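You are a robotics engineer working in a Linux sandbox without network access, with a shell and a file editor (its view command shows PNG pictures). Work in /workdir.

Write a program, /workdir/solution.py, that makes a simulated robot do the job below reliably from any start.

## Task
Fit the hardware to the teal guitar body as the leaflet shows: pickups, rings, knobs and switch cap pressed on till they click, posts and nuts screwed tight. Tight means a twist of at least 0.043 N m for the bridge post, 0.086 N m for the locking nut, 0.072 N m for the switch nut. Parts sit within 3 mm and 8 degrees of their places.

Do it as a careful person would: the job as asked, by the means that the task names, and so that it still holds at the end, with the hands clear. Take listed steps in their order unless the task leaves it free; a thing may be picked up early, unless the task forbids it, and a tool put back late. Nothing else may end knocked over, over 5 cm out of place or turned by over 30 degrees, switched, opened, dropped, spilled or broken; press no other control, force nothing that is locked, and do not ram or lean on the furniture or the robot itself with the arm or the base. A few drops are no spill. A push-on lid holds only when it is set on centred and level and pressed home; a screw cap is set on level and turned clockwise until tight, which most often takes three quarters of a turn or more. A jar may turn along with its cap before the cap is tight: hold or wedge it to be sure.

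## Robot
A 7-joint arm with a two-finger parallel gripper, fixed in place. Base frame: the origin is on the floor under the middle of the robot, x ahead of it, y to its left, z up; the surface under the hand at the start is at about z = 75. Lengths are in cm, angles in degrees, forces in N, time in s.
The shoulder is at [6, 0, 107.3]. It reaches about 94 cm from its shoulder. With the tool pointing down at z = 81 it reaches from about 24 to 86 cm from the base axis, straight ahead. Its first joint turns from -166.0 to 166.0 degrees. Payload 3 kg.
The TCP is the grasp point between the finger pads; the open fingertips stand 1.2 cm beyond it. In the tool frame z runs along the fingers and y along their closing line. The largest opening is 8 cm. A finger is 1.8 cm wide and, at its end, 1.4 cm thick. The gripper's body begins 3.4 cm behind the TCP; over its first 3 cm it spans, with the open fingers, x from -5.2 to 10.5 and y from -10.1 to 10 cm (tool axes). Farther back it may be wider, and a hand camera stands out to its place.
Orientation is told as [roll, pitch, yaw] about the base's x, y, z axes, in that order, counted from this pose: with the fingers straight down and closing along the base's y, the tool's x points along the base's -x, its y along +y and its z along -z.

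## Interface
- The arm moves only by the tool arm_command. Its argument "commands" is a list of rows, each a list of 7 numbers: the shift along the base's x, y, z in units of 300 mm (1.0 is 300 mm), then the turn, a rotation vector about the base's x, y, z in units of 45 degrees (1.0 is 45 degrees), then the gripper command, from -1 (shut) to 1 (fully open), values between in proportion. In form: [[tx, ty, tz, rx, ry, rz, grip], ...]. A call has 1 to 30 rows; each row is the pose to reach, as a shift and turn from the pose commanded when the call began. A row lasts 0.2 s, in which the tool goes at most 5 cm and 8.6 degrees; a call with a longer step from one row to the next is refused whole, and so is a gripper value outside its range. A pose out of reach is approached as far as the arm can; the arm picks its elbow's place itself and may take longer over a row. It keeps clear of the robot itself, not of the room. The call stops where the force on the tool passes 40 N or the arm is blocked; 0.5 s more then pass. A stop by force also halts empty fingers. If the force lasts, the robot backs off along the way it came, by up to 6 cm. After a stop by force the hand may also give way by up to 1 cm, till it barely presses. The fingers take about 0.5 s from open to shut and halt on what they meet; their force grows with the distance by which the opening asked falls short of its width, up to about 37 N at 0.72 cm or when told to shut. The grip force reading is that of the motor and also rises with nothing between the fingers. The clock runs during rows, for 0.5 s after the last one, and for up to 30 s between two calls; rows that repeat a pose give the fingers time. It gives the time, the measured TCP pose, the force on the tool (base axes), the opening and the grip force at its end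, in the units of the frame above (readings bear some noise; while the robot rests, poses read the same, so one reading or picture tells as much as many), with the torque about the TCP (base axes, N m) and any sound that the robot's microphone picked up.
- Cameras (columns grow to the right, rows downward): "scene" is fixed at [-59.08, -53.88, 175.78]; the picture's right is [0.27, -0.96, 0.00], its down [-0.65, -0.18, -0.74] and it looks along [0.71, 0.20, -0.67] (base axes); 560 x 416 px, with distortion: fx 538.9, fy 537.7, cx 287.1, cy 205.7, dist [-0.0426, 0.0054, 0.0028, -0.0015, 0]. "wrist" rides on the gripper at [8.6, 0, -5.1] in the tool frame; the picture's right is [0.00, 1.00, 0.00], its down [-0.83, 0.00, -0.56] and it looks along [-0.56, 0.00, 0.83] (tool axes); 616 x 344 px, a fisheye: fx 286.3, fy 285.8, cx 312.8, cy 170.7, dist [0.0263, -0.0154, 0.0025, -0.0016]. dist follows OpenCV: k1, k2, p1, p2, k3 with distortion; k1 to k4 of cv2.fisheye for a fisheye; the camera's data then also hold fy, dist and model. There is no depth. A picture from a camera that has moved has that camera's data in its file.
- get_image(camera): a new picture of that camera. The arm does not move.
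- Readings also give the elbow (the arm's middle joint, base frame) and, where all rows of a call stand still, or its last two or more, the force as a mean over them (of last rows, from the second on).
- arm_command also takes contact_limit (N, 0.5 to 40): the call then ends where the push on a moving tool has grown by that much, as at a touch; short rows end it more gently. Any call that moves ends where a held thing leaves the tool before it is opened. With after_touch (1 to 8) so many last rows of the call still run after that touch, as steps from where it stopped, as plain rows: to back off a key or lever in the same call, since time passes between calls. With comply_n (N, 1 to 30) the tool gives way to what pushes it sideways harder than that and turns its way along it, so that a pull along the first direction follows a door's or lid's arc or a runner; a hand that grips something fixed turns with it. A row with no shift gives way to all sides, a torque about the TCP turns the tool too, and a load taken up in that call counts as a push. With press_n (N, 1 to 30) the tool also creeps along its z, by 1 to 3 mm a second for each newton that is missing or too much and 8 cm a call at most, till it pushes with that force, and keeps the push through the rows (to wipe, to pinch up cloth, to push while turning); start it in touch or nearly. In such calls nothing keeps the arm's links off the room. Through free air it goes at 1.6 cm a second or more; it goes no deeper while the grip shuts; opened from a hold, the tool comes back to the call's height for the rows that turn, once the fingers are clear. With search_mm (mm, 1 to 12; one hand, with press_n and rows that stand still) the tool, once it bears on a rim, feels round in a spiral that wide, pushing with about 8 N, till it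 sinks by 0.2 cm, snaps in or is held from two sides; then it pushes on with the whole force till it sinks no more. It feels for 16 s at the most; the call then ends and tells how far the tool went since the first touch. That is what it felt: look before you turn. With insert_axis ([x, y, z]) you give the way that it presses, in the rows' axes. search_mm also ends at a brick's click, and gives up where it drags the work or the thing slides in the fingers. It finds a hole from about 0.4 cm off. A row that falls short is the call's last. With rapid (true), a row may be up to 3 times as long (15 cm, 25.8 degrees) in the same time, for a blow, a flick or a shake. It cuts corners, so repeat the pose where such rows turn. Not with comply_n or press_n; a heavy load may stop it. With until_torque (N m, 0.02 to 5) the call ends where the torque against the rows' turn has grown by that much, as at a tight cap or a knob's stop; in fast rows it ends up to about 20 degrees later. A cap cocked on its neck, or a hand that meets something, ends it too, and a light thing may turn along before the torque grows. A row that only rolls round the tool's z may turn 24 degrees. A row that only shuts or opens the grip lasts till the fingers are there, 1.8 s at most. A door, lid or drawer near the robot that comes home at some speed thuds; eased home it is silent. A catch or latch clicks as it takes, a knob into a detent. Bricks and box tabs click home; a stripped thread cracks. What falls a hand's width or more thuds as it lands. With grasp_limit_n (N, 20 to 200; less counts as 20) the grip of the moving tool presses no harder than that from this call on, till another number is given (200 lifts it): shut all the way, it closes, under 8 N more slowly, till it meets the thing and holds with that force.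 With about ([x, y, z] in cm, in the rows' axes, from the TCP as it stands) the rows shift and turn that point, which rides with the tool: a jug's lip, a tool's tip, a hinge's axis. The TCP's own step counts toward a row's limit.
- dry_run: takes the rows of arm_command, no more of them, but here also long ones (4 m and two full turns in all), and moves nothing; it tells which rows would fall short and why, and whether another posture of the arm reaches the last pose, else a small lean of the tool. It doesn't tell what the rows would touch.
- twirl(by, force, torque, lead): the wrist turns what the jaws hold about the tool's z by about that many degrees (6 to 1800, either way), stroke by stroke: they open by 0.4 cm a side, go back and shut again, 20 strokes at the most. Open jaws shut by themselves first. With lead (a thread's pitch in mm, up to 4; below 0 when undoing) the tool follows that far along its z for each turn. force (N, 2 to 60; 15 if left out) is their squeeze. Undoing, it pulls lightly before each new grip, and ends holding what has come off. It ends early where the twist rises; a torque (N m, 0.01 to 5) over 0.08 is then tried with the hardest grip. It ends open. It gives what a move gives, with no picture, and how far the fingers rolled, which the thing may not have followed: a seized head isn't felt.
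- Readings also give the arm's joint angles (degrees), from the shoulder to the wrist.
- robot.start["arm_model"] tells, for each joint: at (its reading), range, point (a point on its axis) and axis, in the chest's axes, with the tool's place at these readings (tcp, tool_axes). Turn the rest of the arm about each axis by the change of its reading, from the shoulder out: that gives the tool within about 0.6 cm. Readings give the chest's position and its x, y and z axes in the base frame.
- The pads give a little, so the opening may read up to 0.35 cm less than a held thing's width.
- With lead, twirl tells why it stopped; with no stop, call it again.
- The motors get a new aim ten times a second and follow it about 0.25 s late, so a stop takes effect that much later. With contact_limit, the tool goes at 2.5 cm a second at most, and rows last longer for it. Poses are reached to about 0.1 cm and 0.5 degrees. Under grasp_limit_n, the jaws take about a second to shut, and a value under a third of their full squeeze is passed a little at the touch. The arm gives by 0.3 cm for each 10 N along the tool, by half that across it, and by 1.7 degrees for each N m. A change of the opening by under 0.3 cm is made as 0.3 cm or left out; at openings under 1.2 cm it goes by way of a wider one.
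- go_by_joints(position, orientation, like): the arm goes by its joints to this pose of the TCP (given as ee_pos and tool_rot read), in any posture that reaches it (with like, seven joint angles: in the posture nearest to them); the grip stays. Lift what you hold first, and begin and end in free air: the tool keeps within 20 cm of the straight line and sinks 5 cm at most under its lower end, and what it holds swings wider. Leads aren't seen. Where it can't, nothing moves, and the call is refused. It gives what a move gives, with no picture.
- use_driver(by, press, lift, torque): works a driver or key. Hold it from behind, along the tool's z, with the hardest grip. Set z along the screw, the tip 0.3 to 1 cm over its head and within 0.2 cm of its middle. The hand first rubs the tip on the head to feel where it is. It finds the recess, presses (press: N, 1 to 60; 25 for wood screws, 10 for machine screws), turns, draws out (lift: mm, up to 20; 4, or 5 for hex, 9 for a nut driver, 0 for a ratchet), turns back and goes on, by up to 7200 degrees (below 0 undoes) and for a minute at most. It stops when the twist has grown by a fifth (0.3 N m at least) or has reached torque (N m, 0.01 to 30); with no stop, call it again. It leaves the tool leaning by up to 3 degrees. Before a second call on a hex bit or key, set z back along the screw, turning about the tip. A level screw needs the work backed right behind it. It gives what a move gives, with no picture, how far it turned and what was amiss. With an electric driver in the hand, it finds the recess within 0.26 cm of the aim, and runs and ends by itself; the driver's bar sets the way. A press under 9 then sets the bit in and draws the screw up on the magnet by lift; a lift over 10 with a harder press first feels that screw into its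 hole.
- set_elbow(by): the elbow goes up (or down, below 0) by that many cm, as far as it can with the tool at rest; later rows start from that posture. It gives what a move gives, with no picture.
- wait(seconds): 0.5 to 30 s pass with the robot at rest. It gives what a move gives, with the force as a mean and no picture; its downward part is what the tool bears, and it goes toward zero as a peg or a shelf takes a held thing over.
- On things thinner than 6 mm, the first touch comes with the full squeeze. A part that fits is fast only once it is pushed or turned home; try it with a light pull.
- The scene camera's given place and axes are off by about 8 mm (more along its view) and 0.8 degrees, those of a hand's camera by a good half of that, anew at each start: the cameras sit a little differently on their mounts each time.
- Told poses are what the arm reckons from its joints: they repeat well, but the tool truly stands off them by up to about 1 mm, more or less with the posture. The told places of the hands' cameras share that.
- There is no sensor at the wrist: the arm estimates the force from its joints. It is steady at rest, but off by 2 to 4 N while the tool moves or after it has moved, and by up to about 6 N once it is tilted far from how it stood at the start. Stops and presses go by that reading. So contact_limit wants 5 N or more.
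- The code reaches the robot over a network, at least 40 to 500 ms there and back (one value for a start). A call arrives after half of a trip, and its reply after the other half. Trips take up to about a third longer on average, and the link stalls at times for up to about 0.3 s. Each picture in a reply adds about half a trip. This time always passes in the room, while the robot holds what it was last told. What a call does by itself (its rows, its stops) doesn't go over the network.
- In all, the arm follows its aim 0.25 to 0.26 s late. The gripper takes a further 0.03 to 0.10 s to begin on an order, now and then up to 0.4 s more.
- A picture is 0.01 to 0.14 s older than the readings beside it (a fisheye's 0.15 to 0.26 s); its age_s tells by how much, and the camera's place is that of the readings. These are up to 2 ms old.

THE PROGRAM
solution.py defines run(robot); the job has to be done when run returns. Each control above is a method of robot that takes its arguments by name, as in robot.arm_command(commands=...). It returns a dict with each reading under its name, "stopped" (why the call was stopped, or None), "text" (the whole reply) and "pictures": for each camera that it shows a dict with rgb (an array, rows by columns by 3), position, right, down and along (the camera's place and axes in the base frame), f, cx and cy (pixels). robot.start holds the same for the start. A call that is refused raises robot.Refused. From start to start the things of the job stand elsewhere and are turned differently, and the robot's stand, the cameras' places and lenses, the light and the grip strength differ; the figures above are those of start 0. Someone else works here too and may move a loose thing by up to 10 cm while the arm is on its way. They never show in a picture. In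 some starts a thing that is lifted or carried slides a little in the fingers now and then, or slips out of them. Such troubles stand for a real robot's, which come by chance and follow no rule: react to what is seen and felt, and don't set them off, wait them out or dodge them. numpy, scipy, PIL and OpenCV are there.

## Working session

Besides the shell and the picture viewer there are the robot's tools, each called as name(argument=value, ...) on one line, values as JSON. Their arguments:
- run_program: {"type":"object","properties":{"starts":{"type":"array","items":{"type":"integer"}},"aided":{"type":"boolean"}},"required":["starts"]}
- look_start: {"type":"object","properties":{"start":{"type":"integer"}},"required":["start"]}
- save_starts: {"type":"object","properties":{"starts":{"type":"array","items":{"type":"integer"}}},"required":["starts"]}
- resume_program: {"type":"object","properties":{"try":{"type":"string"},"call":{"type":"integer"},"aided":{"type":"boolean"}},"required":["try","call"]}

Start 0 reads:
t: 0.0
ee_pos: [44.79, -0.94, 110.45]
tool_rot: [0.0, -0.1, 0.0]
ft_force: [0.0, 0.0, 0.0]
torque: [0.0, 0.0, 0.0]
grip_width: 7.99
grip_force: 0.1
joint angles: [-1.4, -29.8, 0.0, 143.2, 0.0, 66.5, -1.5]
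elbow: [-2.5, 0.2, 138.8]
chest position: [-0.01, 0.02, 107.3]
chest axes: [[1.0, 0.0, 0.0], [0.0, 1.0, 0.0], [0.0, 0.0, 1.0]]
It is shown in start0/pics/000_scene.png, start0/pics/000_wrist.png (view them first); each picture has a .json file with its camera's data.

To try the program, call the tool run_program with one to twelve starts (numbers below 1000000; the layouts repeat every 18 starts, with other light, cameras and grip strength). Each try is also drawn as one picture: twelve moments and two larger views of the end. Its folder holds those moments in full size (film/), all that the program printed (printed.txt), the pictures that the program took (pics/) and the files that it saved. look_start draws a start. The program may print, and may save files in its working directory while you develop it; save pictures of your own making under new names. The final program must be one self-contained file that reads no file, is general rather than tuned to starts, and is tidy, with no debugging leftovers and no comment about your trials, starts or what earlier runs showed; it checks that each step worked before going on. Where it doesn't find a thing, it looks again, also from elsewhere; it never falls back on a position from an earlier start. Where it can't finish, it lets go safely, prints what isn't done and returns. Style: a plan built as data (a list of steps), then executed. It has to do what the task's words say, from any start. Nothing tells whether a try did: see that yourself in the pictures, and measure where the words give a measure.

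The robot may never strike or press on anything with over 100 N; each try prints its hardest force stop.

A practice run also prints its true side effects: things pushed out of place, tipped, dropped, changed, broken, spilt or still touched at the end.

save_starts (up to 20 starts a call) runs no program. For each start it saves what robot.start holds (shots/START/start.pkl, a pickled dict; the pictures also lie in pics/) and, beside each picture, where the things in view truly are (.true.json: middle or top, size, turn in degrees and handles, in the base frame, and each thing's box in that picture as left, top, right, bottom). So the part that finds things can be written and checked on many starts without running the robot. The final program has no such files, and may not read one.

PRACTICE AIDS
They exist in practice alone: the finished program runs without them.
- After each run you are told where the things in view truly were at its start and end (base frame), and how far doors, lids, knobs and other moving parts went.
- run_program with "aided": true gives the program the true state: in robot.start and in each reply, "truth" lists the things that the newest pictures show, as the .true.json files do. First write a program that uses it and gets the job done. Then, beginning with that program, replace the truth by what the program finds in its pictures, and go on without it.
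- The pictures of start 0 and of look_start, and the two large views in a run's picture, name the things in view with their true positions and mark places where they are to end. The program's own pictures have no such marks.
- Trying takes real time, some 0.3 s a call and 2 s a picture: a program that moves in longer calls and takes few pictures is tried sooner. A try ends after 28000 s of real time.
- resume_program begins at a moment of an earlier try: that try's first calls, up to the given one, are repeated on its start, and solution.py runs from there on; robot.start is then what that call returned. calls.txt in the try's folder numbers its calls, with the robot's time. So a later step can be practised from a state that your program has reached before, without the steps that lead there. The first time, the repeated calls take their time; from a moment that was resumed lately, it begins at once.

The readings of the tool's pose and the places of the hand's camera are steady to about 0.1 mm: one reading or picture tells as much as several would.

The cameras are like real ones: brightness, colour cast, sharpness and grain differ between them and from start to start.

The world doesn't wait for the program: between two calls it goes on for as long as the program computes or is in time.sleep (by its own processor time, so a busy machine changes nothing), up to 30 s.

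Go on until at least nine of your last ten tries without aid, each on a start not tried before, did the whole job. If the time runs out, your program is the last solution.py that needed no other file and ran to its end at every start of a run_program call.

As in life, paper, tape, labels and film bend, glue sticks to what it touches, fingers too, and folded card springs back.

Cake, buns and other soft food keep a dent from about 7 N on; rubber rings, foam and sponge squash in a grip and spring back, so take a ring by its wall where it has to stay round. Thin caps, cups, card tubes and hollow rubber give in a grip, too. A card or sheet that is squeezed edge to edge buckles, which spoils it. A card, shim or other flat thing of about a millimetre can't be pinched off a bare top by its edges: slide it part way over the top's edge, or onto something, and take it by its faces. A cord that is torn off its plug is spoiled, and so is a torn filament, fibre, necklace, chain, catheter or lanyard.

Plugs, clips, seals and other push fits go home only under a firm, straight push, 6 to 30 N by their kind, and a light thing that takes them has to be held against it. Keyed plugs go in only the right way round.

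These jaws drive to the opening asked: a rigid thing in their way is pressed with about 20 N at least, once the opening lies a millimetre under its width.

```bash
cd /workdir; ls -laR . | head -60; nproc; free -g; python3 -c "import cv2, numpy, scipy; print(cv2.__version__, numpy.__version__, scipy.__version__)"; pip list 2>/dev/null
```

```text
.:
total 16
drwxr-xr-x  4 agent agent 4096 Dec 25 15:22 .
drwxr-xr-x 22 root  root  4096 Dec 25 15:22 ..
drwxr-xr-x  2 agent agent 4096 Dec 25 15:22 pics
drwxr-xr-x  3 agent agent 4096 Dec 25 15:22 start0

./pics:
total 8
drwxr-xr-x 2 agent agent 4096 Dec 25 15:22 .
drwxr-xr-x 4 agent agent 4096 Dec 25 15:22 ..

./start0:
total 12
drwxr-xr-x 3 agent agent 4096 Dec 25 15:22 .
drwxr-xr-x 4 agent agent 4096 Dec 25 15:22 ..
drwxr-xr-x 2 agent agent 4096 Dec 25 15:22 pics

./start0/pics:
total 688
drwxr-xr-x 2 agent agent   4096 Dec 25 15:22 .
drwxr-xr-x 3 agent agent   4096 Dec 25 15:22 ..
-rw-r--r-- 1 agent agent    276 Jan  1  1970 000_scene.json
-rw-r--r-- 1 agent agent 359274 Jan  1  1970 000_scene.png
-rw-r--r-- 1 agent agent    269 Jan  1  1970 000_wrist.json
-rw-r--r-- 1 agent agent 326281 Jan  1  1970 000_wrist.png
2
               total        used        free      shared  buff/cache   available
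Mem:               3           0           3           0           0           3
Swap:              0           0           0
4.12.0 2.3.5 1.16.1
```

View /workdir/start0/pics/000_scene.png

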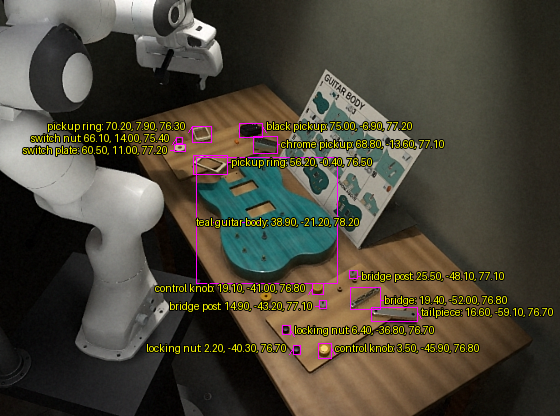

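View /workdir/start0/pics/000_wrist.png

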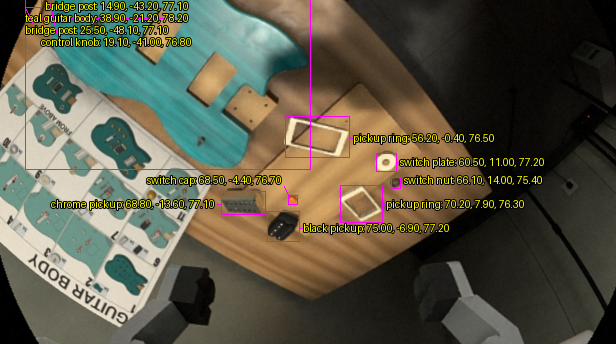

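save_starts(starts=[0,1,2,3,4,5,6,7,8,9,10,11,12,13,14,15,16,17])

```text
shots/0: start.pkl, pics/000_scene.true.json, pics/000_wrist.true.json
shots/1: start.pkl, pics/000_scene.true.json, pics/000_wrist.true.json
shots/2: start.pkl, pics/000_scene.true.json, pics/000_wrist.true.json
shots/3: start.pkl, pics/000_scene.true.json, pics/000_wrist.true.json
shots/4: start.pkl, pics/000_scene.true.json, pics/000_wrist.true.json
shots/5: start.pkl, pics/000_scene.true.json, pics/000_wrist.true.json
shots/6: start.pkl, pics/000_scene.true.json, pics/000_wrist.true.json
shots/7: start.pkl, pics/000_scene.true.json, pics/000_wrist.true.json
shots/8: start.pkl, pics/000_scene.true.json, pics/000_wrist.true.json
shots/9: start.pkl, pics/000_scene.true.json, pics/000_wrist.true.json
shots/10: start.pkl, pics/000_scene.true.json, pics/000_wrist.true.json
shots/11: start.pkl, pics/000_scene.true.json, pics/000_wrist.true.json
shots/12: start.pkl, pics/000_scene.true.json, pics/000_wrist.true.json
shots/13: start.pkl, pics/000_scene.true.json, pics/000_wrist.true.json
shots/14: start.pkl, pics/000_scene.true.json, pics/000_wrist.true.json
shots/15: start.pkl, pics/000_scene.true.json, pics/000_wrist.true.json
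shots/16: start.pkl, pics/000_scene.true.json, pics/000_wrist.true.json
shots/17: start.pkl, pics/000_scene.true.json, pics/000_wrist.true.json
```

```bash
cd /workdir; cat start0/pics/*.json; ls -R shots | head -30
```

```text
{"position": [-59.08, -53.88, 175.78], "right": [0.2727, -0.9621, 0.0], "down": [-0.6494, -0.184, -0.7379], "along": [0.7099, 0.2012, -0.6749], "f": 538.9, "cx": 287.1, "cy": 205.7, "fy": 537.7, "dist": [-0.0426, 0.0054, 0.0028, -0.0015, 0], "model": "radial", "age_s": 0.055}{"position": [36.29, -1.01, 115.56], "right": [-0.0011, 1.0, -0.0006], "down": [0.826, 0.0013, 0.5636], "along": [0.5636, 0.0001, -0.826], "f": 286.3, "cx": 312.8, "cy": 170.7, "fy": 285.8, "dist": [0.0263, -0.0154, 0.0025, -0.0016], "model": "fisheye", "age_s": 0.237}shots:
0
1
10
11
12
13
14
15
16
17
2
3
4
5
6
7
8
9

shots/0:
pics
start.pkl

shots/0/pics:
000_scene.json
000_scene.png
000_scene.true.json
000_wrist.json
000_wrist.png
```

```bash
cd /workdir; python3 -c "
import json,pickle
d=json.load(open('shots/0/pics/000_scene.true.json'))
print(type(d))
for x in (d if isinstance(d,list) else d.items()): print(x)
d=json.load(open('shots/0/pics/000_wrist.true.json'))
for x in (d if isinstance(d,list) else d.items()): print(x)
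s=pickle.load(open('shots/0/start.pkl','rb'))
for k,v in s.items():
    if k!='pictures': print(k,v)
print({k:(v if k!='rgb' else v.shape) for k,v in s['pictures']['wrist'].items()})
"
python3 -c "
import cv2,numpy as np
ims=[cv2.imread(f'/workdir/shots/{i}/pics/000_scene.png') for i in range(18)]
for j in range(3):
    cv2.imwrite(f'/workdir/pics/sc{j}.png',np.vstack([np.hstack(ims[j*6+r*3:j*6+r*3+3]) for r in range(2)]))
ims=[cv2.imread(f'/workdir/shots/{i}/pics/000_wrist.png') for i in range(18)]
for j in range(2):
    cv2.imwrite(f'/workdir/pics/wr{j}.png',np.vstack([np.hstack(ims[j*9+r*3:j*9+r*3+3]) for r in range(3)]))
"
```

```text
<class 'dict'>
('time_s', 0.0)
('things', [{'name': 'teal guitar body', 'centre': [38.9, -21.2, 78.2], 'size': [41.4, 28.9, 6.5], 'yaw': -135.0, 'tilt': 0, 'foot_top_z': [75.0, 81.5], 'box': [196, 157, 337, 283]}, {'name': 'tailpiece', 'centre': [16.6, -59.1, 76.7], 'size': [1.8, 10.0, 1.1], 'yaw': -172.0, 'tilt': 0, 'foot_top_z': [76.1, 77.3], 'box': [371, 307, 417, 321]}, {'name': 'bridge', 'centre': [19.4, -52.0, 76.8], 'size': [1.3, 8.7, 1.3], 'yaw': -129.0, 'tilt': 0, 'foot_top_z': [76.1, 77.4], 'box': [350, 287, 380, 309]}, {'name': 'switch plate', 'centre': [60.5, 11.0, 77.2], 'size': [3.4, 3.4, 0.2], 'yaw': -135.0, 'tilt': 0, 'foot_top_z': [77.1, 77.3], 'box': [174, 144, 185, 151]}, {'name': 'bridge post', 'centre': [14.9, -43.2, 77.1], 'size': [1.8, 1.8, 2.0], 'yaw': 142.0, 'tilt': 0, 'foot_top_z': [76.1, 78.2], 'box': [319, 300, 326, 308]}, {'name': 'bridge post', 'centre': [25.5, -48.1, 77.1], 'size': [1.8, 1.8, 2.0], 'yaw': 58.0, 'tilt': 0, 'foot_top_z': [76.1, 78.2], 'box': [349, 270, 357, 278]}, {'name': 'locking nut', 'centre': [2.2, -40.3, 76.7], 'size': [1.6, 1.6, 1.2], 'yaw': 19.0, 'tilt': 0, 'foot_top_z': [76.1, 77.3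], 'box': [293, 345, 300, 354]}, {'name': 'locking nut', 'centre': [6.4, -36.8, 76.7], 'size': [1.6, 1.6, 1.2], 'yaw': -35.0, 'tilt': 0, 'foot_top_z': [76.1, 77.3], 'box': [282, 325, 290, 334]}, {'name': 'chrome pickup', 'centre': [68.8, -13.6, 77.1], 'size': [3.8, 7.0, 2.2], 'yaw': -169.0, 'tilt': 16, 'foot_top_z': [75.0, 79.2], 'box': [253, 136, 277, 153]}, {'name': 'black pickup', 'centre': [75.0, -6.9, 77.2], 'size': [3.8, 7.0, 2.2], 'yaw': -121.0, 'tilt': 17, 'foot_top_z': [75.0, 79.4], 'box': [239, 123, 262, 137]}, {'name': 'pickup ring', 'centre': [56.2, -0.4, 76.5], 'size': [4.6, 9.0, 0.7], 'yaw': -16.0, 'tilt': 0, 'foot_top_z': [76.1, 76.8], 'box': [193, 155, 227, 174]}, {'name': 'pickup ring', 'centre': [70.2, 7.9, 76.3], 'size': [4.6, 9.0, 0.7], 'yaw': -56.0, 'tilt': 11, 'foot_top_z': [75.0, 77.6], 'box': [192, 126, 211, 142]}, {'name': 'switch nut', 'centre': [66.1, 14.0, 75.4], 'size': [1.8, 1.8, 0.7], 'yaw': 113.0, 'tilt': 180, 'foot_top_z': [75.0, 75.7], 'box': [176, 137, 182, 143]}, {'name': 'switch cap', 'centre': [68.5, -4.4, 76.7], 'size': [1.1, 1.1, 1.6], 'yaw': -46.0, 'tilt': 90, 'foot_top_z': [76.0, 77.3]}, {'name': 'control knob', 'centre': [19.1, -41.0, 76.8], 'size': [2.5, 2.5, 1.4], 'yaw': -28.0, 'tilt': 0, 'foot_top_z': [76.1, 77.5], 'box': [312, 283, 323, 294]}, {'name': 'control knob', 'centre': [3.5, -45.9, 76.8], 'size': [2.5, 2.5, 1.4], 'yaw': -157.0, 'tilt': 0, 'foot_top_z': [76.1, 77.5], 'box': [318, 343, 331, 358]}])
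('time_s', 0.0)
('things', [{'name': 'teal guitar body', 'centre': [38.9, -21.2, 78.2], 'size': [41.4, 28.9, 6.5], 'yaw': -135.0, 'tilt': 0, 'foot_top_z': [75.0, 81.5], 'box': [25, -132, 310, 169]}, {'name': 'tailpiece', 'centre': [16.6, -59.1, 76.7], 'size': [1.8, 10.0, 1.1], 'yaw': -172.0, 'tilt': 0, 'foot_top_z': [76.1, 77.3]}, {'name': 'bridge', 'centre': [19.4, -52.0, 76.8], 'size': [1.3, 8.7, 1.3], 'yaw': -129.0, 'tilt': 0, 'foot_top_z': [76.1, 77.4]}, {'name': 'switch plate', 'centre': [60.5, 11.0, 77.2], 'size': [3.4, 3.4, 0.2], 'yaw': -135.0, 'tilt': 0, 'foot_top_z': [77.1, 77.3], 'box': [376, 153, 396, 171]}, {'name': 'bridge post', 'centre': [14.9, -43.2, 77.1], 'size': [1.8, 1.8, 2.0], 'yaw': 142.0, 'tilt': 0, 'foot_top_z': [76.1, 78.2], 'box': [45, -76, 57, -60]}, {'name': 'bridge post', 'centre': [25.5, -48.1, 77.1], 'size': [1.8, 1.8, 2.0], 'yaw': 58.0, 'tilt': 0, 'foot_top_z': [76.1, 78.2], 'box': [25, -13, 41, 7]}, {'name': 'locking nut', 'centre': [2.2, -40.3, 76.7], 'size': [1.6, 1.6, 1.2], 'yaw': 19.0, 'tilt': 0, 'foot_top_z': [76.1, 77.3]}, {'name': 'locking nut', 'centre': [6.4, -36.8, 76.7], 'size': [1.6, 1.6, 1.2], 'yaw': -35.0, 'tilt': 0, 'foot_top_z': [76.1, 77.3]}, {'name': 'chrome pickup', 'centre': [68.8, -13.6, 77.1], 'size': [3.8, 7.0, 2.2], 'yaw': -169.0, 'tilt': 16, 'foot_top_z': [75.0, 79.2], 'box': [221, 191, 265, 214]}, {'name': 'black pickup', 'centre': [75.0, -6.9, 77.2], 'size': [3.8, 7.0, 2.2], 'yaw': -121.0, 'tilt': 17, 'foot_top_z': [75.0, 79.4], 'box': [267, 211, 299, 241]}, {'name': 'pickup ring', 'centre': [56.2, -0.4, 76.5], 'size': [4.6, 9.0, 0.7], 'yaw': -16.0, 'tilt': 0, 'foot_top_z': [76.1, 76.8], 'box': [285, 116, 349, 157]}, {'name': 'pickup ring', 'centre': [70.2, 7.9, 76.3], 'size': [4.6, 9.0, 0.7], 'yaw': -56.0, 'tilt':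 11, 'foot_top_z': [75.0, 77.6], 'box': [340, 185, 382, 222]}, {'name': 'switch nut', 'centre': [66.1, 14.0, 75.4], 'size': [1.8, 1.8, 0.7], 'yaw': 113.0, 'tilt': 180, 'foot_top_z': [75.0, 75.7], 'box': [391, 177, 400, 188]}, {'name': 'switch cap', 'centre': [68.5, -4.4, 76.7], 'size': [1.1, 1.1, 1.6], 'yaw': -46.0, 'tilt': 90, 'foot_top_z': [76.0, 77.3], 'box': [288, 195, 297, 204]}, {'name': 'control knob', 'centre': [19.1, -41.0, 76.8], 'size': [2.5, 2.5, 1.4], 'yaw': -28.0, 'tilt': 0, 'foot_top_z': [76.1, 77.5], 'box': [41, -69, 73, -35]}, {'name': 'control knob', 'centre': [3.5, -45.9, 76.8], 'size': [2.5, 2.5, 1.4], 'yaw': -157.0, 'tilt': 0, 'foot_top_z': [76.1, 77.5]}])
stopped None
text t: 0.0
ee_pos: [44.79, -0.94, 110.45]
tool_rot: [0.0, -0.1, 0.0]
ft_force: [0.0, 0.0, 0.0]
torque: [0.0, 0.0, 0.0]
grip_width: 7.99
grip_force: 0.1
joint angles: [-1.4, -29.8, 0.0, 143.2, 0.0, 66.5, -1.5]
elbow: [-2.5, 0.2, 138.8]
chest position: [-0.01, 0.02, 107.3]
chest axes: [[1.0, 0.0, 0.0], [0.0, 1.0, 0.0], [0.0, 0.0, 1.0]]
t 0.0
ee_pos [44.79, -0.94, 110.45]
tool_rot [0.0, -0.1, 0.0]
ft_force [0.0, 0.0, 0.0]
torque [0.0, 0.0, 0.0]
grip_width 7.99
grip_force 0.1
joint angles [-1.4, -29.8, 0.0, 143.2, 0.0, 66.5, -1.5]
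elbow [-2.5, 0.2, 138.8]
chest position [-0.01, 0.02, 107.3]
chest axes [[1.0, 0.0, 0.0], [0.0, 1.0, 0.0], [0.0, 0.0, 1.0]]
arm_model {'at': [-1.44, -29.79, 0.03, 143.18, 0.02, 66.53, -1.46], 'range': [[-164.0, 164.0], [-99.0, 99.0], [-164.0, 164.0], [6.0, 174.0], [-164.0, 164.0], [-33.0, 179.0], [-209.0, 119.0]], 'point': [[6.0, 0.0, 0.0], [6.0, 0.0, 0.0], [-9.69, 0.4, 27.42], [-2.54, 0.22, 31.52], [35.97, -0.73, 23.85], [35.97, -0.73, 23.85], [44.79, -0.95, 13.16]], 'axis': [[0.0, 0.0, 1.0], [0.0252, 0.9997, 0.0], [-0.4966, 0.0125, 0.8679], [0.0247, 0.9997, -0.0003], [0.9175, -0.0227, -0.397], [0.0248, 0.9997, 0.0], [0.0015, 0.0, -1.0]], 'slides': [False, False, False, False, False, False, False], 'tcp': [44.8, -0.95, 3.16], 'tool_axes': [[-1.0, -0.0006, -0.0015], [-0.0006, 1.0, 0.0], [0.0015, 0.0, -1.0]]}
{'position': array([ 36.29,  -1.01, 115.56]), 'right': array([-1.1e-03,  1.0e+00, -6.0e-04]), 'down': array([0.826 , 0.0013, 0.5636]), 'along': array([ 5.636e-01,  1.000e-04, -8.260e-01]), 'f': 286.3, 'cx': 312.8, 'cy': 170.7, 'fy': 285.8, 'dist': array([ 0.0263, -0.0154,  0.0025, -0.0016]), 'model': 'fisheye', 'age_s': 0.237, 'rgb': (344, 616, 3)}
```

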